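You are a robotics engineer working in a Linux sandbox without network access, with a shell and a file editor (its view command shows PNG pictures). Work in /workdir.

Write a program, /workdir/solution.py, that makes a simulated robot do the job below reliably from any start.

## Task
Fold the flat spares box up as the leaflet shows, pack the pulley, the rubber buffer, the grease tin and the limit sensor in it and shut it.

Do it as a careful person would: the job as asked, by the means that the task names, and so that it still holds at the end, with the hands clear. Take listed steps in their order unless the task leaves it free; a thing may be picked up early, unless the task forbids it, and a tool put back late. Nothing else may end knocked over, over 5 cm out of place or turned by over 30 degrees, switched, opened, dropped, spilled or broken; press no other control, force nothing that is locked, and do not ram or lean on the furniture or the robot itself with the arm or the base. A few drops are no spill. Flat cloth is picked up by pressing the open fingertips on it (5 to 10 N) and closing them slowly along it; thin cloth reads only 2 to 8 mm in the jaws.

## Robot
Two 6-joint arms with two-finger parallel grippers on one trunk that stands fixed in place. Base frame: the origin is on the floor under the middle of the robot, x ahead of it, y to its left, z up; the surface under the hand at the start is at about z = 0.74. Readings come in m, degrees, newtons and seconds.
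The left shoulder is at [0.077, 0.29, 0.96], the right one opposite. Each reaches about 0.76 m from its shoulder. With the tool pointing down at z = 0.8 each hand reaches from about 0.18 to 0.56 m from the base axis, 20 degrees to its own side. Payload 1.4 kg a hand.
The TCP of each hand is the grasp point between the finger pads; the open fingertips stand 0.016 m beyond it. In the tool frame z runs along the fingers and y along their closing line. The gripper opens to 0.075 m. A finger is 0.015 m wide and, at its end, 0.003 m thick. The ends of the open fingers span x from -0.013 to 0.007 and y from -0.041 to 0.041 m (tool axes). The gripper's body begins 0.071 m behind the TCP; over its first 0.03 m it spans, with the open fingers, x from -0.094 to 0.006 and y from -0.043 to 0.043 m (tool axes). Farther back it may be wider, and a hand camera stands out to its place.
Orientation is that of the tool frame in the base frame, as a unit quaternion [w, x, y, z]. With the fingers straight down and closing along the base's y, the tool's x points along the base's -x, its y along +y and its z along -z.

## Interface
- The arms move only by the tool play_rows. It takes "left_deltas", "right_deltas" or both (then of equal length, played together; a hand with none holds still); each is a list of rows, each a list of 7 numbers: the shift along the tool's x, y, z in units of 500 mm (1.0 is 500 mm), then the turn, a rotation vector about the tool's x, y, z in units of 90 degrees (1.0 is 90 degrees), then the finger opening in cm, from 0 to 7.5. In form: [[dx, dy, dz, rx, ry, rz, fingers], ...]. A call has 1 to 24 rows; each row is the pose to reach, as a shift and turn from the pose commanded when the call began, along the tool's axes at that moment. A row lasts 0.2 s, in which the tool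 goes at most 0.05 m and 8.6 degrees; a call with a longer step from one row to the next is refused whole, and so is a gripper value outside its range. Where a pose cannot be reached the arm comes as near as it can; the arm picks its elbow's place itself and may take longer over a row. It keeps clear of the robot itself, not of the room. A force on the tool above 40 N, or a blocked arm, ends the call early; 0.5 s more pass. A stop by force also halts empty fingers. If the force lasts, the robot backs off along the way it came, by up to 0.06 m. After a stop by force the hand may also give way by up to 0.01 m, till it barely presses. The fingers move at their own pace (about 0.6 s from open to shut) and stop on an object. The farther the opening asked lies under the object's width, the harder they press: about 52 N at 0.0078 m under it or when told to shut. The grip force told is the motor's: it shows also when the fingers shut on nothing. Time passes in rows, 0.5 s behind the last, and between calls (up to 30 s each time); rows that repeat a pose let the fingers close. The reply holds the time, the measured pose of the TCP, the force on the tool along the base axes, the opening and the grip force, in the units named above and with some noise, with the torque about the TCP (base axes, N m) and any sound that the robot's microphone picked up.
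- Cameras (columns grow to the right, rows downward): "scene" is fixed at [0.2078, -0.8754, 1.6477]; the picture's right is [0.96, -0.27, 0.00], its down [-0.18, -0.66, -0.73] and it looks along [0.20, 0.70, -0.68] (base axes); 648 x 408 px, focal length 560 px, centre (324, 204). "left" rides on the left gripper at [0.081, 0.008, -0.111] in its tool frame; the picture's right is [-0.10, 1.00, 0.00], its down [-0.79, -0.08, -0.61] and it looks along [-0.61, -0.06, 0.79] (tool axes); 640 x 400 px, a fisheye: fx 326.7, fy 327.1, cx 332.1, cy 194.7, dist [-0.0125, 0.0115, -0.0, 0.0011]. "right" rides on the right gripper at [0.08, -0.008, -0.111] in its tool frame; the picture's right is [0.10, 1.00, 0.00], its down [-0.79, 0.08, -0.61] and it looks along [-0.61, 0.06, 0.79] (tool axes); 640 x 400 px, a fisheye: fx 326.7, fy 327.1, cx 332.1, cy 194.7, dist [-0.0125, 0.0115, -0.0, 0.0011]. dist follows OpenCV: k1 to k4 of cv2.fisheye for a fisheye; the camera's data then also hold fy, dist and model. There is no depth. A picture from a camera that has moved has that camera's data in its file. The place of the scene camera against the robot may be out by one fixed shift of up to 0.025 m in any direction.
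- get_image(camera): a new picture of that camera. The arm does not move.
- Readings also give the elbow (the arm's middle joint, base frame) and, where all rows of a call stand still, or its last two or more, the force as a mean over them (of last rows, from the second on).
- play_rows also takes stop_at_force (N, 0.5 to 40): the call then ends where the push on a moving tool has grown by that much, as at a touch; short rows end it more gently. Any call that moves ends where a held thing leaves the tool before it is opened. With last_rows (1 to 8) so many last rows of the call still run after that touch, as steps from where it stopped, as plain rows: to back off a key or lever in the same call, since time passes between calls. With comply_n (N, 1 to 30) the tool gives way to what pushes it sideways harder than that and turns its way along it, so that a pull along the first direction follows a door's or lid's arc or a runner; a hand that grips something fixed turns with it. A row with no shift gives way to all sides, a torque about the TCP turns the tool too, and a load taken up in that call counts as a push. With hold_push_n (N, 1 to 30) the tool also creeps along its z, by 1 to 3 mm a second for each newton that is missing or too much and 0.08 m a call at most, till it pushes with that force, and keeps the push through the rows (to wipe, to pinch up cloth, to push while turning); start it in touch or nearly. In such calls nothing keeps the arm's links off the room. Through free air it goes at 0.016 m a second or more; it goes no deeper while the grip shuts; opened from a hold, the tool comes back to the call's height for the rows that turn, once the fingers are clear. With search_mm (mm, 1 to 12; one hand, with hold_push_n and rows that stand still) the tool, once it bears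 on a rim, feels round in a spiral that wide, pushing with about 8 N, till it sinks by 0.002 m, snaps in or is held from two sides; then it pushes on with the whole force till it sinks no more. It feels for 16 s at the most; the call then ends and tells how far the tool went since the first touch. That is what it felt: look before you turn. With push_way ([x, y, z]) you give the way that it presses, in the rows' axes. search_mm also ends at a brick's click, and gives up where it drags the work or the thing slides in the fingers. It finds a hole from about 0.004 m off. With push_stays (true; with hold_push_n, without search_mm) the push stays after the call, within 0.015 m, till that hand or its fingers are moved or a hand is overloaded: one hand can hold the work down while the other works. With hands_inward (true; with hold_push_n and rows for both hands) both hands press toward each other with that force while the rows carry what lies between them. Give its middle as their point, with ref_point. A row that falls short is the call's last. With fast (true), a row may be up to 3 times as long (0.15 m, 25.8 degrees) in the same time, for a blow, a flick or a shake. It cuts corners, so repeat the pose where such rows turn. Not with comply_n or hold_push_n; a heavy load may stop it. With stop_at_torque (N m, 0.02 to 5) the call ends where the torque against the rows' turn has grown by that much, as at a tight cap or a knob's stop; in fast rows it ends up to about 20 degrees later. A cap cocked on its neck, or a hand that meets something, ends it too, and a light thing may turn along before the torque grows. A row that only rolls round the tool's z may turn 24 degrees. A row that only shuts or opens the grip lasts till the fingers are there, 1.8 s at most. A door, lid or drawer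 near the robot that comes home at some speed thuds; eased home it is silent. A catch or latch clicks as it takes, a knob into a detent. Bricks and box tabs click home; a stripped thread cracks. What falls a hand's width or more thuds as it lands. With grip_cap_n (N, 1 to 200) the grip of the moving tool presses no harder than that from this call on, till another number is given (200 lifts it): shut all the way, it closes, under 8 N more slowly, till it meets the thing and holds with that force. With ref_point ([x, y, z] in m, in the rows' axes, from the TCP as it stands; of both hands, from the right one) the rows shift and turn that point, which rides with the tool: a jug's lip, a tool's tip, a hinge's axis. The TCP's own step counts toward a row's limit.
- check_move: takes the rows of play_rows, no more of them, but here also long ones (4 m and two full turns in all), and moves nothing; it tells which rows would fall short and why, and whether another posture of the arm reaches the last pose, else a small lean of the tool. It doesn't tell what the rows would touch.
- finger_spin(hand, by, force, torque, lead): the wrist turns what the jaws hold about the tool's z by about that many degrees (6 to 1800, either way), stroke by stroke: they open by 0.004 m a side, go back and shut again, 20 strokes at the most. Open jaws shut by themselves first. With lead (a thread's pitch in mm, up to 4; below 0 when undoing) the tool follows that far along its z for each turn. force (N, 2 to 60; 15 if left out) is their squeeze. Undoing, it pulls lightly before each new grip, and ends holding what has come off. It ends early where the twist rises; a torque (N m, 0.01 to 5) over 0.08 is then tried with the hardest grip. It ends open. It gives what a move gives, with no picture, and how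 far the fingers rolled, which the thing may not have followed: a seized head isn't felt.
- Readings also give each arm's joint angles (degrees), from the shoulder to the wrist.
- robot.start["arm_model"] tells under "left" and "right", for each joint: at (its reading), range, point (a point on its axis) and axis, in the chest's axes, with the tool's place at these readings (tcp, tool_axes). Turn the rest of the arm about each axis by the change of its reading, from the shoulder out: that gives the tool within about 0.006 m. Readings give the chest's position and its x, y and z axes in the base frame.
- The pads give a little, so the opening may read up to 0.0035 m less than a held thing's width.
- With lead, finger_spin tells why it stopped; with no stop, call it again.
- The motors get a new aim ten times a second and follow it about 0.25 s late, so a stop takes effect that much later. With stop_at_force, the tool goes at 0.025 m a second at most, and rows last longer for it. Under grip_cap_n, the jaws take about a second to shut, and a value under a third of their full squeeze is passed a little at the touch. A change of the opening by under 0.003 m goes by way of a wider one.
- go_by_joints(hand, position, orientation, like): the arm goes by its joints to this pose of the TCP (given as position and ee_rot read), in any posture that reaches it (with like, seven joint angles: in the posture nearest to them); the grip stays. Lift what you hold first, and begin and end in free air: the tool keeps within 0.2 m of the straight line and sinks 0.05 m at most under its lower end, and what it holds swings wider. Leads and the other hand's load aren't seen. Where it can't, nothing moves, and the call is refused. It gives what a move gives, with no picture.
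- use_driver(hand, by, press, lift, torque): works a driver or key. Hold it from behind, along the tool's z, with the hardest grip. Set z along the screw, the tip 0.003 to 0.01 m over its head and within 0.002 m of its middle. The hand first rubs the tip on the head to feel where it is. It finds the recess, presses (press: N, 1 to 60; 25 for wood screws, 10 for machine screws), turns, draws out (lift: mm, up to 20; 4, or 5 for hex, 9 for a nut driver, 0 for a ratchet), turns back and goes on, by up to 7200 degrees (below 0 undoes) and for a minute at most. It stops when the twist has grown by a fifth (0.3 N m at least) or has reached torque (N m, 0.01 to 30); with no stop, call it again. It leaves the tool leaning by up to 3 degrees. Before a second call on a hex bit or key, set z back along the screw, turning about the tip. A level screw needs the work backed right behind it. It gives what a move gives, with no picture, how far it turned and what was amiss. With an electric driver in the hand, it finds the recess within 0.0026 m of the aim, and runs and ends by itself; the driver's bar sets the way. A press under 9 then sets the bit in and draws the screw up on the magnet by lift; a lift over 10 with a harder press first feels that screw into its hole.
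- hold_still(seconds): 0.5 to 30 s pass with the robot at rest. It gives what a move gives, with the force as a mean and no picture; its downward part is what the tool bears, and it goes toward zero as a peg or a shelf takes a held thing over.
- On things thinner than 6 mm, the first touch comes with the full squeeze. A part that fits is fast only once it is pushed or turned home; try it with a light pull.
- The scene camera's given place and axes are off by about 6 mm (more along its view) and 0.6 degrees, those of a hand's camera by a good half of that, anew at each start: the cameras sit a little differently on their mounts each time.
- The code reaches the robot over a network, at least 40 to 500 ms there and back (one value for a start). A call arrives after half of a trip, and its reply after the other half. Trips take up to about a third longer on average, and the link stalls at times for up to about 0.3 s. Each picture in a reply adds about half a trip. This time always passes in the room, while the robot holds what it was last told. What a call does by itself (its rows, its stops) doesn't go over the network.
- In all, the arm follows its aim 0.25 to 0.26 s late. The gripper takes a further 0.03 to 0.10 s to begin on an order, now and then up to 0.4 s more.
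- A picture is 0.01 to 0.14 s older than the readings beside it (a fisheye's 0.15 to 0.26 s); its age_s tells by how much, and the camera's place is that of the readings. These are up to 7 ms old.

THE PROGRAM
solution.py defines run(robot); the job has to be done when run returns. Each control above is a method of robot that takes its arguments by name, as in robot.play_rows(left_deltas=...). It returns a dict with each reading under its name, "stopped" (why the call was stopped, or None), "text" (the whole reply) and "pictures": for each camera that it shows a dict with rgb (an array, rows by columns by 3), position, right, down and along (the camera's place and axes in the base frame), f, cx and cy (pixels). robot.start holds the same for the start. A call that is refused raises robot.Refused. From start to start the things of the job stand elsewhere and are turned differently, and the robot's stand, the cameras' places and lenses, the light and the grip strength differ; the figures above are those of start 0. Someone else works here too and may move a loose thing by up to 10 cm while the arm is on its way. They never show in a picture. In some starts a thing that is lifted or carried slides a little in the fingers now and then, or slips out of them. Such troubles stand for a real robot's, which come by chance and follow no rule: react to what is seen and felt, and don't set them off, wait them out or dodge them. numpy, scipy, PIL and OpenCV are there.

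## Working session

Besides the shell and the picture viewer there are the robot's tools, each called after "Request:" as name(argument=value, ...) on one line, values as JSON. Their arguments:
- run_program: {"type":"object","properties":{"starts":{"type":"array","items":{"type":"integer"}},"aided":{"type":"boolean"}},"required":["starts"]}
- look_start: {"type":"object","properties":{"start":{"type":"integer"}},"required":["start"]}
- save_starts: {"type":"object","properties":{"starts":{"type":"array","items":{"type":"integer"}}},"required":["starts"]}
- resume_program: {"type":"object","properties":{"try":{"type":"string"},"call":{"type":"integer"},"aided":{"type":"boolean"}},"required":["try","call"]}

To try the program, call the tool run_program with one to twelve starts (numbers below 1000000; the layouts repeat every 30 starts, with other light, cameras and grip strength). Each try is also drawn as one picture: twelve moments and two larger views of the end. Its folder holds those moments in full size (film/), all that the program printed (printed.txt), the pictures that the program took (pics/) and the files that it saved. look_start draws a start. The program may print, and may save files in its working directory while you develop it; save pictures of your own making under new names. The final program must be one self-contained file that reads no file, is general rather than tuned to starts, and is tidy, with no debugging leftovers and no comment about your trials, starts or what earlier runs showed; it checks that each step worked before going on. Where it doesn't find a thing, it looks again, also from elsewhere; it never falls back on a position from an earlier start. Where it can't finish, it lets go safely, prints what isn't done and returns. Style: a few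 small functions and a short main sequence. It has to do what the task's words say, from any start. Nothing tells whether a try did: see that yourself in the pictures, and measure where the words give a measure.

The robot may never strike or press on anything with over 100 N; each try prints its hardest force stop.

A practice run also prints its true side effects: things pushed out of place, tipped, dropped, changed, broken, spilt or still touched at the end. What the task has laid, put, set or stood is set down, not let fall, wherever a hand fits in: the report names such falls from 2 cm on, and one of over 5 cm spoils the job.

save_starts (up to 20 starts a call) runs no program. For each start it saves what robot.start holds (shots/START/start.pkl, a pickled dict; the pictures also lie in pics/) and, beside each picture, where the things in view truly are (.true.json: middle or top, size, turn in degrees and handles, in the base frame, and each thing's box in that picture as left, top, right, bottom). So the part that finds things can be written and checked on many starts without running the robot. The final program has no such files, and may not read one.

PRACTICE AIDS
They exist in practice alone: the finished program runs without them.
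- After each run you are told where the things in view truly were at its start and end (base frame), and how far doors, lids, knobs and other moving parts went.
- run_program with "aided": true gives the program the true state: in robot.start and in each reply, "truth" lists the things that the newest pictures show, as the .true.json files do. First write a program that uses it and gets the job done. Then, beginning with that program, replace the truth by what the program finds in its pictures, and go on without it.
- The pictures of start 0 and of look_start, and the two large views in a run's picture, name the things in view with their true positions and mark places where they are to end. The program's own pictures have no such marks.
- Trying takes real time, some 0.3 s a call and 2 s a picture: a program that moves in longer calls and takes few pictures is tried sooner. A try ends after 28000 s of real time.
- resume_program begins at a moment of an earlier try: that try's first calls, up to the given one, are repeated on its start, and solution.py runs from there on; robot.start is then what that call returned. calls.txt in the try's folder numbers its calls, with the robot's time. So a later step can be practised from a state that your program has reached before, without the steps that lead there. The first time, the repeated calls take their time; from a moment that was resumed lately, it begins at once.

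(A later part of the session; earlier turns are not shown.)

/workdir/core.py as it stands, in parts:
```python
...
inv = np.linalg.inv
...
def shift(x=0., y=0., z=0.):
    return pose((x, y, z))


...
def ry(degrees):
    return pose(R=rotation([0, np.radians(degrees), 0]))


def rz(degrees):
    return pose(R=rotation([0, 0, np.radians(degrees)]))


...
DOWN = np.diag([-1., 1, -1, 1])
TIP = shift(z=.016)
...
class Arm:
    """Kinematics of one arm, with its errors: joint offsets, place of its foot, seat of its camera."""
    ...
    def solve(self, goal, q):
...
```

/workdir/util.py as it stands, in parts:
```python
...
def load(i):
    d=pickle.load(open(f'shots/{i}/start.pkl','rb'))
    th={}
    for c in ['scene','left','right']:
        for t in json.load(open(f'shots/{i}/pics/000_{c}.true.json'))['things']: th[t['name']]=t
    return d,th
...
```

```bash
cd /workdir; ls; cat core.py
```

```text
__pycache__
cal.pkl
cal0.npy
core.py
dev.py
exp.py
fit0.py
fit1.py
fit2.py
fit3.py
fit4.py
fit5.py
fit6.py
geo.py
lay.py
lib.py
mont.py
mounts.pkl
old
pics
runs
seq.py
shots
solution.py
start0
stiff.py
tips0.py
tips1.py
util.py
v
views.pkl
views2.pkl
from collections import namedtuple
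import numpy as np
import cv2
from scipy.spatial.transform import Rotation

inv = np.linalg.inv
norm = np.linalg.norm


# ---------------------------------------------------------------- geometry

def pose(p=(0, 0, 0), R=None):
    T = np.eye(4)
    T[:3, 3] = p
    if R is not None:
        T[:3, :3] = R
    return T


def shift(x=0., y=0., z=0.):
    return pose((x, y, z))


def rotation(v):
    return cv2.Rodrigues(np.asarray(v, float))[0]


def rotvec(R):
    return Rotation.from_matrix(R).as_rotvec()


def rx(degrees):
    return pose(R=rotation([np.radians(degrees), 0, 0]))


def ry(degrees):
    return pose(R=rotation([0, np.radians(degrees), 0]))


def rz(degrees):
    return pose(R=rotation([0, 0, np.radians(degrees)]))


def cos(degrees):
    return np.cos(np.radians(degrees))


def sin(degrees):
    return np.sin(np.radians(degrees))


def nudge(v):
    return pose(v[:3], rotation(v[3:]))


def apply(T, points):
    return np.asarray(points, float) @ T[:3, :3].T + T[:3, 3]


def between(A, B, s):
    turn = rotvec(A[:3, :3].T @ B[:3, :3])
    return pose(A[:3, 3] + s * (B[:3, 3] - A[:3, 3]), A[:3, :3] @ rotation(s * turn))


def steps(A, B, length, degrees):
    turn = np.degrees(norm(rotvec(A[:3, :3].T @ B[:3, :3])))
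    return max(1, int(np.ceil(max(norm(A[:3, 3] - B[:3, 3]) / length, turn / degrees))))


DOWN = np.diag([-1., 1, -1, 1])
TIP = shift(z=.016)
TABLE = .74


# ---------------------------------------------------------------- the arms

STIFFNESS = np.array([250, 300, 300, 40, 12, 10.])    # N m / rad, of the joints' control
FLEX = np.array([0, .0006, .0005, .011, .014, 0])     # rad / N m, that the motors don't read
JOINTS = [0, 1, 3, 4, 5, 6]

# Where the fingertips are to be, the finger opening, the force they are to exert, the least number of rows to take.
Way = namedtuple('Way', 'tip grip force rows', defaults=(0., np.zeros(3), 1))


class Arm:
    """Kinematics of one arm, with its errors: joint offsets, place of its foot, seat of its camera."""

    def __init__(self, name, start):
        model, chest = start['arm_model'][name], np.array([0, 0, .96])
        self.name = name
        self.zero = np.radians(model['at'])[JOINTS]
        self.limits = np.radians(model['range'])[JOINTS]
        self.points = np.array(model['point'])[JOINTS] + chest
        self.axes = np.array(model['axis'])[JOINTS]
        self.axes /= norm(self.axes, axis=1)[:, None]
        u, _, v = np.linalg.svd(np.array(model['tool_axes']).T)
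        self.tool = pose(model['tcp'] + chest, u @ v)
        self.errors = np.r_[np.zeros(18), FLEX]
        self.q, self.miss = self.zero, 0
        self.read(start)
        self.commanded = self.reading
        self.way = Way(self.tip(), self.width)

    def read(self, reply):
        w, x, y, z = reply[self.name + '_ee_rot']
        self.reading = pose(reply[self.name + '_position'], Rotation.from_quat([x, y, z, w]).as_matrix())
        self.q = self.solve(self.reading, np.radians(reply[self.name + '_joint angles'])[JOINTS])[0]
        self.width = reply[self.name + '_grip_width']
        self.force = np.array(reply.get(self.name + '_mean force', reply[self.name + '_force']))

    def chain(self, q):
        """The tool's pose and Jacobian, and a point on each joint's axis."""
        T, points, axes = np.eye(4), np.zeros((6, 3)), np.zeros((6, 3))
        for i in range(6):
            points[i], axes[i] = apply(T, self.points[i]), T[:3, :3] @ self.axes[i]
            R = rotation(self.axes[i] * (q[i] - self.zero[i]))
            T = T @ pose(self.points[i] - R @ self.points[i], R)
        T = T @ self.tool
        return T, np.vstack([np.cross(axes, T[:3, 3] - points).T, axes.T]), points

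    def solve(self, goal, q):
        weights = np.array([1, 1, 1, .2, .2, .2])
        for _ in range(60):
            T, J, _ = self.chain(q)
            miss = weights * np.r_[goal[:3, 3] - T[:3, 3], rotvec(goal[:3, :3] @ T[:3, :3].T)]
            if norm(miss) < 2e-5:
                break
            J = J * weights[:, None]
            step = np.linalg.solve(J.T @ J + 1e-4 * np.eye(6), J.T @ miss)
            q = np.clip(q + step * min(1, .4 / abs(step).max()), self.limits[:, 0], self.limits[:, 1])
        return q, norm(miss)

    def gravity(self, q):
        T, J, p = self.chain(q)
        masses = [(1, (p[1] + p[2]) / 2, 1.47), (2, (p[2] + p[3]) / 2, .98), (3, (p[3] + p[4]) / 2, .47),
                  (4, p[5], .4), (5, apply(T, [-.04, 0, -.09]), .7)]
        torque = np.zeros(6)
        for last, place, mass in masses:
            moments = np.cross(place - p[:last + 1], [0, 0, -9.81 * mass])
            torque[:last + 1] += (J[3:].T[:last + 1] * moments).sum(1)
        return torque

    def foot(self, errors):
        return pose(self.points[0]) @ nudge(errors[6:12]) @ pose(-self.points[0])

    def tip(self):
        """Where the unloaded fingertips truly are."""
        q = self.q + self.errors[:6] + self.errors[18:] * self.gravity(self.q)
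        return self.foot(self.errors) @ self.chain(q)[0] @ TIP

    def command(self, way, q):
        """The pose to command so that the fingertips get to the way point and push with its force."""
        q, miss = self.solve(inv(self.foot(self.errors)) @ way.tip @ inv(TIP), q)
        T, J, _ = self.chain(q)
        torque = J.T @ np.r_[way.force, np.cross(T[:3, :3] @ TIP[:3, 3], way.force)]
        lead = torque * (1 / STIFFNESS + FLEX) - self.errors[:6] - self.errors[18:] * self.gravity(q)
        self.miss = max(self.miss, miss)
        return self.chain(q + lead)[0], q

    def rows(self, ways, speed):
        """The way points as poses to command, one for each row, with their finger openings."""
        rows, last, before, q = [], self.way, self.commanded, self.q
        for way in ways:
            n = max(way.rows, steps(last.tip, way.tip, speed * .2, 8))
            for s in np.arange(1, n + 1) / n:
                force = (1 - s) * np.asarray(last.force) + s * np.asarray(way.force)
                T, q = self.command(Way(between(last.tip, way.tip, s), 0, force), q)
                m = steps(before, T, .048, 8.4)
                rows += [(between(before, T, (k + 1) / m), (1 - s) * last.grip + s * way.grip) for k in range(m)]
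                before = T
            last = way
        self.way = last
        return rows


class Body:
    """Both arms."""

    def __init__(self, robot):
        self.robot, self.reply = robot, robot.start
        self.left, self.right = Arm('left', robot.start), Arm('right', robot.start)

    def move(self, plans, speed=.2, settle=0, **options):
        """Takes the arms through their way points together. Tells whether they got to the end."""
        paths = {arm: arm.rows(ways, speed) for arm, ways in plans.items()}
        length = max(map(len, paths.values())) + settle
        for first in range(0, length, 24):
            deltas = {}
            for arm, path in paths.items():
                part = (path + path[-1:] * length)[first:min(first + 24, length)]
                moves = [(inv(arm.commanded) @ T, grip) for T, grip in part]
                deltas[arm.name + '_deltas'] = [
                    np.r_[D[:3, 3] / .5, rotvec(D[:3, :3]) / (np.pi / 2), np.clip(grip * 100, 0, 7.5)].tolist()
                    for D, grip in moves]
                arm.commanded = part[-1][0]
            self.note(self.robot.play_rows(**deltas, **options))
            if self.reply['stopped']:
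                for arm in paths:
                    arm.commanded, arm.way = arm.reading, Way(arm.tip(), arm.way.grip)
                return False
        return True

    def note(self, reply):
        self.reply = reply
        self.left.read(reply)
        self.right.read(reply)


# ---------------------------------------------------------------- the box

CARD = .0026

# In the flat blank's frame: x across it, y toward the front wall. name: parent, middle of the crease, heading, length.
PANELS = {
    'far side': ('base', (.0715, 0), 0, .0472),
    'near side': ('base', (-.0715, 0), 180, .0472),
    'far front ear': ('far side', (.0955, .0732), 90, .0606),
    'near front ear': ('near side', (-.0955, .0732), 90, .0606),
    'far back ear': ('far side', (.0955, -.0732), -90, .0545),
    'near back ear': ('near side', (-.0955, -.0732), -90, .0545),
    'front wall': ('base', (0, .0765), 90, .0471),
    'wall top': ('front wall', (0, .1236), 90, .0069),
    'inner wall': ('wall top', (0, .1305), 90, .0458),
    'back wall': ('base', (0, -.0765), -90, .0471),
    'lid': ('back wall', (0, -.1236), -90, .143),
    'flap': ('lid', (0, -.2666), -90, .0385),
    'far wing': ('lid', (.067, -.1953), 0, .0392),
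    'near wing': ('lid', (-.067, -.1953), 180, .0392),
}
CREASES = {name: shift(*at, CARD / 2) @ rz(heading - 90) for name, (_, at, heading, _) in PANELS.items()}


def folded(angles):
    """For each panel, the motion that takes it from the flat blank to where these angles put it."""
    motions = {'base': np.eye(4)}
    for name, (parent, *_) in PANELS.items():
        motions[name] = motions[parent] @ CREASES[name] @ rx(angles[name]) @ inv(CREASES[name])
    return motions


class Box:
    def __init__(self):
        self.pose = np.eye(4)
        self.angles = dict.fromkeys(PANELS, 0.)

    def crease(self, name):
        """A frame with x along the crease, y along the panel when unfolded and z the way it folds."""
        return self.pose @ folded(self.angles)[PANELS[name][0]] @ CREASES[name]
```

```bash
cd /workdir; cat dev.py; echo ------; cat seq.py; echo -----; cat solution.py; cat mont.py
```

```text
from core import *
import pickle
from scipy.optimize import least_squares
np.set_printoptions(formatter={'float':lambda v:f'{v:.1f}'},linewidth=200)
NAMES={k:'flat spares box '+k.replace('far','left').replace('near','right').replace('wing','lid wing').replace('flap','lid flap') for k in PANELS}
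SHORT={k:''.join(w[0] for w in k.split()).upper() if ' ' in k else k for k in PANELS}
SHORT.update({'front wall':'front','far wing':'Fwing','near wing':'Nwing','back wall':'back','inner wall':'inner','wall top':'top'})
def true_state(truth,box):
    th={t['name']:t for t in truth}
    for k,n in NAMES.items():
        if n in th: box.angles[k]=th[n]['now']
    m=folded(box.angles)
    P=[(apply(m[PANELS[k][0]],CREASES[k][:3,3])[:2],th[n]['pivot'][:2]) for k,n in NAMES.items() if n in th]
    if 'flat spares box' in th: P.append((np.zeros(2),th['flat spares box']['centre'][:2]))
    if len(P)<3: return
    A=np.array([p[0] for p in P]); B=np.array([p[1] for p in P])
    a=A-A.mean(0); b=B-B.mean(0); t=np.degrees(np.arctan2((a[:,0]*b[:,1]-a[:,1]*b[:,0]).sum(),(a*b).sum()))
    R=rz(t); box.pose=shift(*(B.mean(0)-R[:2,:2]@A.mean(0)),TABLE)@R
class Dev(Body):
    def __init__(s,robot,st):
        super().__init__(robot); s.out=open('out.txt','w'); s.box=Box(); s.calls=0
        cal=pickle.load(open('/workdir/cal.pkl','rb'))
        for a in (s.left,s.right):
            c=cal[st,a.name]; a.errors[:]=np.r_[c['dq'],c['t'],c['r'],c['mount'],c['c']]; a.way=Way(a.tip(),a.width)
        true_state(robot.start['truth'],s.box)
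        np.set_printoptions(formatter={'float':lambda v:f'{v:.1f}'},linewidth=200)
    def note(s,reply):
        super().note(reply); s.calls+=1
        for l in reply['text'].split('\n'):
            if l.strip() and 'joints allow' not in l and not l.startswith(('t:','left_','right_','chest','stops so')): print('   !',s.calls,l[:200],file=s.out)
    def look(s,cam='scene'):
        r=s.robot.get_image(camera=cam); s.calls+=1; true_state(r['truth'],s.box); s.reply['truth']=r['truth']
    def say(s,tag,arm=None):
        b=Box(); b.angles=dict(s.box.angles); b.pose=s.box.pose; true_state(s.reply['truth'],b)
        th={t['name']:t for t in s.reply['truth']}
        extra=[]
        a='' if arm is None else f"{apply(inv(b.pose),arm.tip()[:3,3])*1000} w{arm.width*1000:.1f} F{arm.force}"
        ang=' '.join(f'{SHORT[k]}={v:.0f}' for k,v in b.angles.items() if abs(v)>1.5 and NAMES[k] in th)
        tl=th.get('flat spares box',{}).get('tilt',0)
        for m in (s.left,s.right):
            if m.miss>1e-3: extra.append(f'MISS {m.name} {m.miss:.3f}')
            m.miss=0
        print(s.calls,tag,a,ang,f"B{b.pose[:2,3]*1000} {np.degrees(np.arctan2(b.pose[1,0],b.pose[0,0])):.1f}",f't{tl}' if tl else '',*extra,file=s.out,flush=True)
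def which(robot):
    p=[t for t in robot.start['truth'] if t['name']=='pulley'][0]['centre']
    return min(((7,(.607,.163)),(18,(.601,.005)),(26,(.55,.185))),key=lambda a:np.hypot(a[1][0]-p[0],a[1][1]-p[1]))[0]
------
from dev import *
HOME=shift(.345,.035,TABLE)
Z=np.array([0,0,1.])
def up(way,dz): return Way(shift(z=dz)@way.tip,way.grip)
def lift_off(b,arms,dz=.06):
    b.move({a:[Way(a.way.tip,a.way.grip,rows=2),up(a.way,dz)] for a in arms})
def drag(b):
    box=b.box; spots={b.left:(0,.10,CARD),b.right:(0,-.15,CARD)}
    def tip(T,a): return pose(apply(T,spots[a]))@DOWN
    b.move({a:[Way(shift(z=.04)@tip(box.pose,a))] for a in spots},settle=1)
    b.move({a:[Way(shift(z=-.001)@tip(box.pose,a)),Way(tip(box.pose,a),0,-11*Z,2)] for a in spots},speed=.06,settle=1)
    F={a:-11*Z for a in spots}
    b.move({a:[Way(tip(between(box.pose,HOME,s),a),0,F[a],2) for s in np.linspace(0,1,6)[1:]] for a in spots},speed=1,settle=1)
    for i in range(3):
        for a in spots: F[a]=F[a]+400*(tip(HOME,a)-a.tip())[:3,3]*[1,1,0]
        b.move({a:[Way(tip(HOME,a),0,F[a],2)] for a in spots},settle=1)
    b.say(f'dragged {F[b.left]} {F[b.right]}',b.left)
    b.move({a:[Way(pose(a.tip()[:3,3]*[1,1,0]+(TABLE+CARD)*Z)@DOWN,0,-5*Z,2)] for a in spots})
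    lift_off(b,spots); b.look(); b.say('off')
def hold(b,arm,place,lean,force=18):
    T=b.box.pose@shift(*place,CARD)@lean@DOWN
    b.move({arm:[Way(shift(z=.05)@T)]},settle=1)
    b.move({arm:[Way(shift(z=-.001)@T),Way(shift(z=-.001)@T),Way(T,0,-force*Z,3)]},speed=.06,settle=1); b.look(); b.say('hold',arm)
def brace(holder,ways,share=.7):
    "the holder's way points that push back against these"
    w=holder.way
    return [Way(w.tip,w.grip,w.force*Z-share*k.force*[1,1,0],k.rows) for k in ways]
def both(b,arm,ways,**kw):
    other=b.left if arm is b.right else b.right
    return b.move({arm:ways,other:brace(other,ways)},**kw)
def moment(angle,width): return width*np.interp(angle,[0,20,90,150],[0,.65,.8,.95])
def pry(b,arm,name,along,turn,lead=4,roll=0,cap=10,press=16,top=38,gap=.008):
    H=b.box.crease('wall top' if name=='inner wall' else name)@shift(x=along); L=PANELS[name][3]+(.0069 if name=='inner wall' else 0)
    w=min(.075,L+.028)
    def way(z=0,force=0,grip=w,rows=1):
        return Way(H@shift(0,L+gap,-CARD/2+z)@rx(-lead)@shift(y=-w/2)@ry(roll)@rz(turn)@DOWN,grip,-force*Z,rows)
    b.move({arm:[way(.04)]},settle=1,grip_cap_n=cap)
    b.move({arm:[way(0),way(0,press,rows=2)]},speed=.06,settle=1)
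    b.move({arm:[way(0,press,0)]},settle=6)
    w=arm.width; now=inv(H)@arm.tip(); tag=f'{name} lead {lead} cap {cap} w-L={1000*(w-L):.1f} y={1000*(now[1,3]+w/2-L):.1f} tilt={np.degrees(np.arcsin(-now[1,2])):.1f} Fz={arm.force[2]:.0f}'
    if w>L-.012:
        pivot=H@shift(0,L-w-.001,CARD/2); start=H@shift(0,L-w/2,0)@rx(-np.degrees(CARD/w))@ry(roll)@rz(turn)@DOWN
        b.move({arm:[Way(pivot@rx(a)@inv(pivot)@start,0,-(press-4)*Z) for a in np.linspace(0,top,6)[1:]]},settle=1)
    b.say(tag+f' then w-L={1000*(arm.width-L):.1f}')
    T=arm.way.tip; w=min(.075,arm.width+.014)
    b.move({arm:[Way(T,w,arm.way.force),Way(T,w,rows=2),Way(T@shift(z=-.03),w),Way(shift(z=.05)@T@shift(z=-.03),w)]},grip_cap_n=200); b.look()
def sweep(b,arm,name,along,turn,trail=8,roll=0,top=168,width=.146):
    H=b.box.crease(name)@shift(x=along); L=PANELS[name][3]; a0=b.box.angles[name]
    bite=np.clip(L*sin(a0)-.001,.003,.011); R=rx(trail)@ry(roll)@rz(turn)@DOWN
    def way(a,back=0,dz=0,push=1):
        if a<90: p=np.array([0,L*cos(a)+.0045+back,L*sin(a)-bite+dz])
        else: p=np.array([0,(L-bite)*cos(a)+.0043*sin(a)+back,(L-bite)*sin(a)-.0013*cos(a)+dz])
        radial=np.array([0,cos(a),sin(a)]); tangent=np.array([0,-sin(a),cos(a)])
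        F=tangent*moment(a,width)/(L if a<90 else L-bite)*np.clip((a-a0)/15,0,1)-radial*np.interp(a,[15,50,80],[3,2,0])
        return Way(H@pose(p)@R,0,H[:3,:3]@F*push)
    b.move({arm:[way(a0,.008,.05,0)]},settle=1)
    b.move({arm:[way(a0,.008,0,0),way(a0,0,0,0),way(a0)]},speed=.06,settle=1)
    both(b,arm,[way(a) for a in np.linspace(a0,90,9)[1:]],settle=1); b.say('90',arm)
    both(b,arm,[way(a) for a in np.linspace(90,top,8)[1:]],settle=2); b.say('top',arm)
    both(b,arm,[way(a,push=(a-90)/(top-90)) for a in np.linspace(top,95,5)[1:]]+[way(95,.008,.05,0)]); b.look(); b.say('off')
def raise_panel(b,arm,name,along,turn,top=168,**kw):
    for i in range(3):
        if b.box.angles[name]>6: break
        pry(b,arm,name,along,turn,N=8+i,**kw)
    if b.box.angles[name]>6: sweep(b,arm,name,along,turn,top=top,**kw)
def ear(b,arm,name):
    sx=1 if 'far' in name else -1; sy=1 if 'front' in name else -1
    # frame: origin on the ear's crease at the table, x outward, y along the unfolded ear
    P=b.box.pose; hinge=np.array([sx*.0715,sy*.0732]); r=.033; z=.032
    R=rz(-90 if arm is b.left else 90)@DOWN
    def way(x,y,w,dz=0,F=(0,0,0)):
        return Way(P@shift(hinge[0]+sx*x,hinge[1]+sy*y,z+dz)@R,w,P[:3,:3]@(np.array(F)*[sx,sy,1]))
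    def push(a,w):
        n=np.array([cos(a),sin(a)])
        p=r*np.array([-sin(a),cos(a)])+n*(.0013+.004)
        return way(p[0]+w/2+.0015,p[1],w,0,np.r_[-n*1.0,0])
    b.move({arm:[way(.025,r,0,.05)]},settle=1)
    b.move({arm:[way(.025,r,0)]+[push(a,np.interp(a,[0,90],[0,.056])) for a in np.arange(0,136,15)]},speed=.1,settle=1); b.say('135',arm); b.look(arm.name); b.look()
    b.move({arm:[way(-.009,-.028,.032),way(-.005,-.03,.02),way(-.003,-.03,.011)]},settle=2,grip_cap_n=10); b.say('pinch',arm); b.look(arm.name); b.look()
    b.move({arm:[way(-.012,-.03,.04),way(-.012,-.03,.04),way(-.012,-.025,.04,.05)]},grip_cap_n=200); b.look(); b.say('off',arm)
-----
import sys; sys.path.insert(0,'/workdir')
from seq import *
def run(robot):
    st=which(robot); b=Dev(robot,st); b.look()
    drag(b)
    b.move({b.left:[up(b.left.way,.03)],b.right:[Way(shift(.3,-.25,.86)@DOWN)]})
    for arm,name,along,turn in ((b.left,'far side',-.02,0),(b.left,'near side',.02,180),(b.left,'inner wall',0,0),(b.right,'far wing',.015,180),(b.right,'near wing',-.015,0),(b.right,'flap',0,180)):
        if name=='far wing': b.move({b.left:[Way(shift(.3,.25,.86)@DOWN)]})
        for lead in (4,5.5,2.5):
            pry(b,arm,name,along,turn,lead)
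            if b.box.angles[name]>4: break
    b.say('end')
import sys,glob,cv2,numpy as np
# mont.py run cols scale [pattern ...]
run=glob.glob(f'runs/{int(sys.argv[1]):03d}_*')[0]; cols=int(sys.argv[2]); sc=float(sys.argv[3])
fs=[f for f in sorted(glob.glob(run+'/pics/*.png')) if '/000_' not in f]
if len(sys.argv)>4:
    sel=[]
    for a in sys.argv[4:]:
        if ':' in a: sel+=fs[slice(*[int(x) if x else None for x in a.split(':')])]
        else: sel.append(fs[int(a)])
    fs=sel
ims=[]
for f in fs:
    im=cv2.imread(f)[:400,:640]
    im=(255*(im/255.)**.75).astype(np.uint8)
    im=cv2.resize(im,None,fx=sc,fy=sc,interpolation=cv2.INTER_AREA if sc<1 else cv2.INTER_CUBIC)
    cv2.putText(im,f.split('/')[-1][:-4],(3,14),0,.5,(0,255,255),1); ims.append(im)
while len(ims)%cols: ims.append(ims[0]*0)
cv2.imwrite('v/a.png',np.vstack([np.hstack(ims[i:i+cols]) for i in range(0,len(ims),cols)]))
```

View /workdir/start0/pics/000_scene.png

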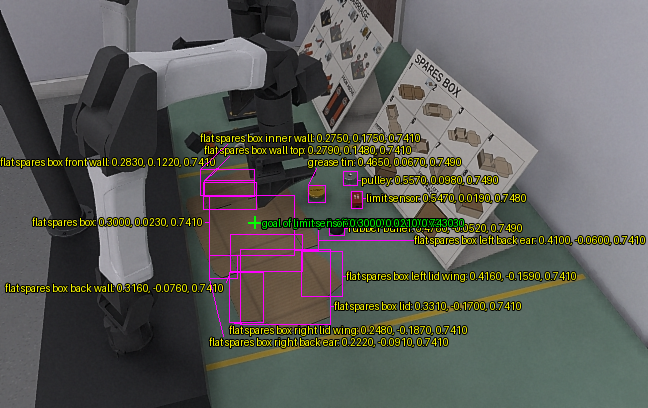

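```bash
cd /workdir; ls old runs; ls runs/016*/ | head -30; for r in 014 015 016; do f=$(ls -d runs/${r}_* | head -1); echo == $f; cat $f/solution.py 2>/dev/null | head -30; head -20 $f/out.txt | cut -c1-220; done
```

```text
old:

runs:
003_start0
004_start0
005_start0
006_start18
006_start26
006_start7
007_start26
008_start26
009_start7
010_start7
011_start7
012_start18
012_start26
012_start7
013_start18
013_start26
013_start7
014_start18
014_start26
015_start18
016_start18
016_start26
016_start7
017_start26
017_start7
018_start26
018_start7
runs/016_start18/:
calls.txt
film
film.png
out.txt
pics
printed.txt
solution.py

runs/016_start26/:
calls.txt
film
film.png
out.txt
pics
printed.txt
solution.py

runs/016_start7/:
calls.txt
film
film.png
out.txt
pics
printed.txt
solution.py
== runs/014_start18
import sys; sys.path.insert(0,'/workdir')
from seq import *
def run(robot):
    b=Dev(robot,which(robot)); b.look()
    drag(b)
    b.move({b.left:[up(b.left.way,.03)]})
    hold(b,b.right,(0,-.095),rx(25))
    raise_panel(b,b.left,'far side',-.025,0,roll=-12)
    raise_panel(b,b.left,'near side',.02,1)
    ear(b,b.left,'far front ear')
    ear(b,b.left,'near front ear')
3 pressed [ -0.0482 102.5958   0.4045] w0.0 F[1.2 0.7 5.7]  B[360.0937  19.2216] 4.9 
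4 dragged [ -0.9204 103.2348   0.6443] w0.0 F[ 4.5 -2.1  3.1]  B[327.6635  32.3098] 2.2 
6 off   B[327.5782  32.3072] 2.2 
10 hold [  -1.5988 -100.1411   -1.9051] w0.0 F[-1.9 -0.7 20.7]  B[327.6177  32.3346] 2.2 
12 down [92.1585 28.2151 -1.5259] w64.6 F[ 0.3 -0.6 17.4]  B[327.5786  32.2787] 2.2 
13 shut [96.6773 27.5337 -2.7003] w40.9 F[-1.15  2.16 15.68]  B[327.8331  32.4898] 2.1 
14 turned [87.7426 29.2912  4.6699] w24.8 F[-2.2  0.  18. ]  B[327.8332  32.4898] 2.1 
16 off [76.1059 23.8085 51.9864] w36.5 F[ 4.5 -3.8 -2.6] FS=2 B[327.8361  32.4901] 2.1 
18 down [91.545  26.0121 -1.3041] w65.2 F[-5.3  3.2 16.4] FS=2 B[327.8361  32.4901] 2.1 
19 shut [96.9641 25.8053 -2.8174] w40.7 F[-1.38  2.41 15.21]  B[327.8469  32.5054] 2.1 
20 turned [92.5699 28.4685  9.8776] w40.7 F[-2.3 -0.3 24.5] FS=34 B[327.8382  32.5149] 2.1 
22 off [75.8741 21.4772 50.7172] w52.6 F[ 3.4 -4.  -3.6] FS=9 B[327.7694  32.4816] 2.1 
24 engaged [120.3711  28.34    -0.3186] w0.0 F[10.1 -3.3 -0.4] FS=7 B[327.8816  32.5078] 2.1 
25 90 [90.2109 28.6958 39.3845] w0.0 F[ 2.   4.  -0.8] FS=69 B[326.5855  32.3633] 2.5 
26 top [45.7422 27.4503 18.4346] w0.0 F[ 5.07  2.2  21.51] FS=142 FFE=-8 FBE=-9 B[326.486   32.4329] 2.5 
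30 off [84.6104 22.682  88.7319] w0.0 F[ 1.4 -1.3 -2.2] FS=77 FFE=-2 FBE=-3 B[326.4866  32.3818] 2.6 
32 down [-99.4534  22.5337  -2.4971] w64.8 F[-0.3 -2.9 13. ] FS=77 FBE=-3 B[326.5233  32.3538] 2.6 
33 shut [-92.27    22.6501  -2.7353] w49.3 F[-1.41  0.71 13.28] FS=77 FBE=-3 B[326.5233  32.3538] 2.6 
34 turned [-89.0703  22.594   11.7803] w42.7 F[-3.7 -0.2 12. ] FS=77 NS=35 FBE=-3 B[326.6948  32.4937] 2.5 
36 off [-63.3031  17.5096  53.8992] w54.7 F[ 0.5 -1.8 -3.2] FS=77 NS=12 FBE=-3 B[326.8161  32.5158] 2.4 
== runs/015_start18
import sys; sys.path.insert(0,'/workdir')
from seq import *
def probe(b,arm,tag,tips):
    rows=[]
    for T in tips:
        D=inv(arm.commanded)@T@inv(TIP)
        rows.append(np.r_[D[:3,3]/.5,rotvec(D[:3,:3])/(np.pi/2),0].tolist())
    r=b.robot.check_move(**{arm.name+'_deltas':rows})
    print(tag,r['text'][:700],file=b.out,flush=True)
def run(robot):
    b=Dev(robot,which(robot))
    b.move({b.right:[Way(shift(.3,-.3,.9)@DOWN)],b.left:[Way(shift(.3,.05,.8)@rz(-60)@DOWN)]})
    for yaw,tilt in ((-90,0),(-90,15),(0,0),(-45,0),(-135,0)):
        probe(b,b.left,(yaw,tilt),[shift(x,.05,.74)@ry(tilt)@rz(yaw)@DOWN for x in np.arange(.30,.11,-.01)])
    b.move({b.left:[Way(shift(.32,.2,.8)@rz(-60)@DOWN)],b.right:[Way(shift(.32,-.07,.76)@rx(25)@DOWN)]})
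    for yaw,roll in ((-90,0),(-90,-20),(0,0),(0,-20)):
        probe(b,b.left,('hh',yaw,roll),[shift(.35,y,.76)@rx(roll)@rz(yaw)@DOWN for y in np.arange(.17,-.06,-.01)])
(-90, 0) left hand would fall short: row 11, 12, 13, 14, 15, 16, 17, 18, 19 (row 11: the arm would meet the robot's body; short by 0.007 m and 0.0 degrees; no clear posture reaches the last pose from here)
(-90, 15) left hand would fall short: row 13, 14, 15, 16, 17, 18, 19 (row 13: the arm would meet the robot's body; short by 0.005 m and 0.0 degrees; no clear posture reaches the last pose from here)
(0, 0) left hand would fall short: row 15, 16, 17, 18, 19 (row 15: the arm would meet the robot's body; short by 0.011 m and 0.0 degrees; no clear posture reaches the last pose from here)
(-45, 0) left hand would fall short: row 12, 13, 14, 15, 16, 17, 18, 19 (row 12: the arm would meet the robot's body; short by 0.004 m and 0.0 degrees; no clear posture reaches the last pose from here)
(-135, 0) left hand would fall short: row 6, 7, 8, 9, 10, 11, 12, 13, 14, 15, 16, 17, 18, 19 (row 6: the arm would meet the robot's body; short by 0.006 m and 0.0 degrees; no clear posture reaches the last pose from here
('hh', -90, 0) left hand would fall short: row 16, 17, 18, 19, 20, 21, 22, 23 (row 16: the arm would meet the other arm; short by 0.011 m and 0.0 degrees; no clear posture reaches the last pose from here; it does with th
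('hh', -90, -20) left hand would fall short: row 22, 23 (row 22: the arm would meet the other arm; short by 0.007 m and 0.0 degrees; no clear posture reaches the last pose from here; it does with the tool turned by [-11.
('hh', 0, 0) left hand would fall short: row 19, 20, 21, 22, 23 (row 19: the arm would meet the other arm; short by 0.011 m and 0.0 degrees; no clear posture reaches the last pose from here; it does with the tool turned 
('hh', 0, -20) every row is in reach
== runs/016_start18
import sys; sys.path.insert(0,'/workdir')
from seq import *
def run(robot):
    b=Dev(robot,which(robot)); b.look()
    drag(b); drag(b)
    b.move({b.left:[up(b.left.way,.03)]})
    hold(b,b.right,(0,-.066),rx(28),22)
    raise_panel(b,b.left,'far side',-.025,0,roll=-12,top=150)
    b.move({b.left:[up(b.left.way,.02)]})
    raise_panel(b,b.left,'near side',.025,180,roll=12,top=150)
   ! 2 left joints allow a turn about the tool's z of: [150.0, -90.0]
   ! 2 right joints allow a turn about the tool's z of: [90.0, -150.0]
   ! 3 left joints allow a turn about the tool's z of: [150.0, -90.0]
   ! 3 right joints allow a turn about the tool's z of: [90.0, -150.0]
3 pressed [  0.1523 102.5846   0.4036] w0.0 F[0.5 1.1 5.6]  B[360.0937  19.2216] 4.9 
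   ! 4 left joints allow a turn about the tool's z of: [150.0, -90.0]
   ! 4 right joints allow a turn about the tool's z of: [90.0, -150.0]
4 dragged [  1.0608 104.249    0.5117] w0.0 F[ 3.9 -3.6  2.9]  B[347.4647  30.639 ] 1.9 
   ! 5 left joints allow a turn about the tool's z of: [150.0, -90.0]
   ! 5 right joints allow a turn about the tool's z of: [90.0, -150.0]
6 off   B[347.4647  30.639 ] 1.9 
   ! 7 left joints allow a turn about the tool's z of: [150.0, -90.0]
   ! 7 right joints allow a turn about the tool's z of: [90.0, -150.0]
   ! 8 left joints allow a turn about the tool's z of: [150.0, -90.0]
   ! 8 right joints allow a turn about the tool's z of: [90.0, -150.0]
8 pressed [ -2.2091 100.9967   0.4214] w0.0 F[-1.8  2.3  3.5]  B[347.6679  30.6289] 1.9 
   ! 9 left joints allow a turn about the tool's z of: [150.0, -90.0]
   ! 9 right joints allow a turn about the tool's z of: [90.0, -150.0]
9 dragged [ -0.8743 102.376    0.4591] w0.0 F[ 4.5 -3.4  7.8]  B[347.0813  32.4712] 1.4 
   ! 10 left joints allow a turn about the tool's z of: [150.0, -90.0]
```

```bash
cd /workdir; grep -h '!' runs/018_start*/out.txt | cut -c1-260 | head -14; sed -n 1,6p runs/018_start7/calls.txt | cut -c1-200; cat lib.py | grep -n "go_by_joints" 
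```

```text
   ! 28 left hand out of reach, approached as far as the arm can: row 5 (row 5: joint 4 at its end (1 is at the shoulder); short by 0.01 m and 0.0 degrees)
   ! 31 left hand out of reach, approached as far as the arm can: row 6 (row 6: the arm would meet the robot's body; short by 0.007 m and 2.0 degrees)
   ! 31 stopped in row 6 (left hand): the force on the tool passed its limit at 53 N (the readings are from after the stop); the commanded pose is now the measured one
   ! 34 left hand out of reach, approached as far as the arm can: row 6 (row 6: joint 4 at its end (1 is at the shoulder); short by 0.026 m and 0.0 degrees)
   ! 37 stopped in row 6 (left hand): the force on the tool passed its limit at 50 N (the readings are from after the stop); the commanded pose is now the measured one
   ! 40 left hand out of reach, approached as far as the arm can: row 5 (row 5: joint 4 at its end (1 is at the shoulder); short by 0.025 m and 0.0 degrees)
   ! 43 stopped in row 5 (left hand): the force on the tool passed its limit at 59 N (the readings are from after the stop); the commanded pose is now the measured one
   ! 68 right hand out of reach, approached as far as the arm can: row 5 (row 5: the arm would meet the robot's body; short by 0.005 m and 1.0 degrees)
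   ! 73 right hand out of reach, approached as far as the arm can: row 6 (row 6: the arm would meet the robot's body; short by 0.005 m and 2.0 degrees)
   ! 22 left hand out of reach, approached as far as the arm can: row 6 (row 6: joint 4 at its end (1 is at the shoulder); short by 0.007 m and 0.0 degrees)
   ! 26 stopped in row 1 (left hand): the force on the tool passed its limit at 40 N (the readings are from after the stop); the commanded pose is now the measured one
   ! 28 left hand out of reach, approached as far as the arm can: row 6 (row 6: joint 4 at its end (1 is at the shoulder); short by 0.008 m and 0.0 degrees)
1 0.3 s get_image
2 4.0 s play_rows
3 6.5 s play_rows
4 9.8 s play_rows
5 11.5 s play_rows
6 13.2 s play_rows
```

```bash
cd /workdir; python3 - <<'E'
import pickle,numpy as np
s=pickle.load(open('shots/0/start.pkl','rb'))
print(s['arm_model']['left']['range'], s['arm_model']['left']['at'])
from core import *
a=Arm('left',s)
for x,z,t in ((.25,.8,0),(.25,.83,0),(.25,.83,8),(.25,.83,15),(.3,.83,15),(.3,.8,35),(.3,.78,35),(.35,.8,30),(.45,.8,30)):
    q,m=a.solve(shift(x,.05,z)@ry(t)@rz(-90)@DOWN@inv(TIP),a.q); print(x,z,t,np.degrees(q).round(0),round(m,4))
E
```

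```text
[[-148.0, 173.0], [-88.0, 118.0], [0.0, 0.0], [2.0, 175.0], [-88.0, 88.0], [2.0, 178.0], [-118.0, 118.0]] [29.5, 13.06, 0.0, 87.26, 79.24, 89.51, 28.92]
0.25 0.8 0 [ 57.  27. 110.  43.  90. -33.] 0.0
0.25 0.83 0 [ 57.  24. 107.  49.  90. -33.] 0.0
0.25 0.83 8 [ 54.  28. 102.  55.  84. -36.] 0.0
0.25 0.83 15 [ 51.  32.  96.  61.  78. -40.] 0.0
0.3 0.83 15 [ 46.  39.  84.  67.  79. -45.] 0.0
0.3 0.8 35 [ 40.  60.  62.  86.  68. -55.] 0.0
0.3 0.78 35 [ 40.  62.  63.  83.  68. -55.] 0.0
0.35 0.8 30 [ 38.  67.  45.  88.  72. -56.] 0.0229
0.45 0.8 30 [ 31.  75.  25.  82.  75. -62.] 0.1162
```

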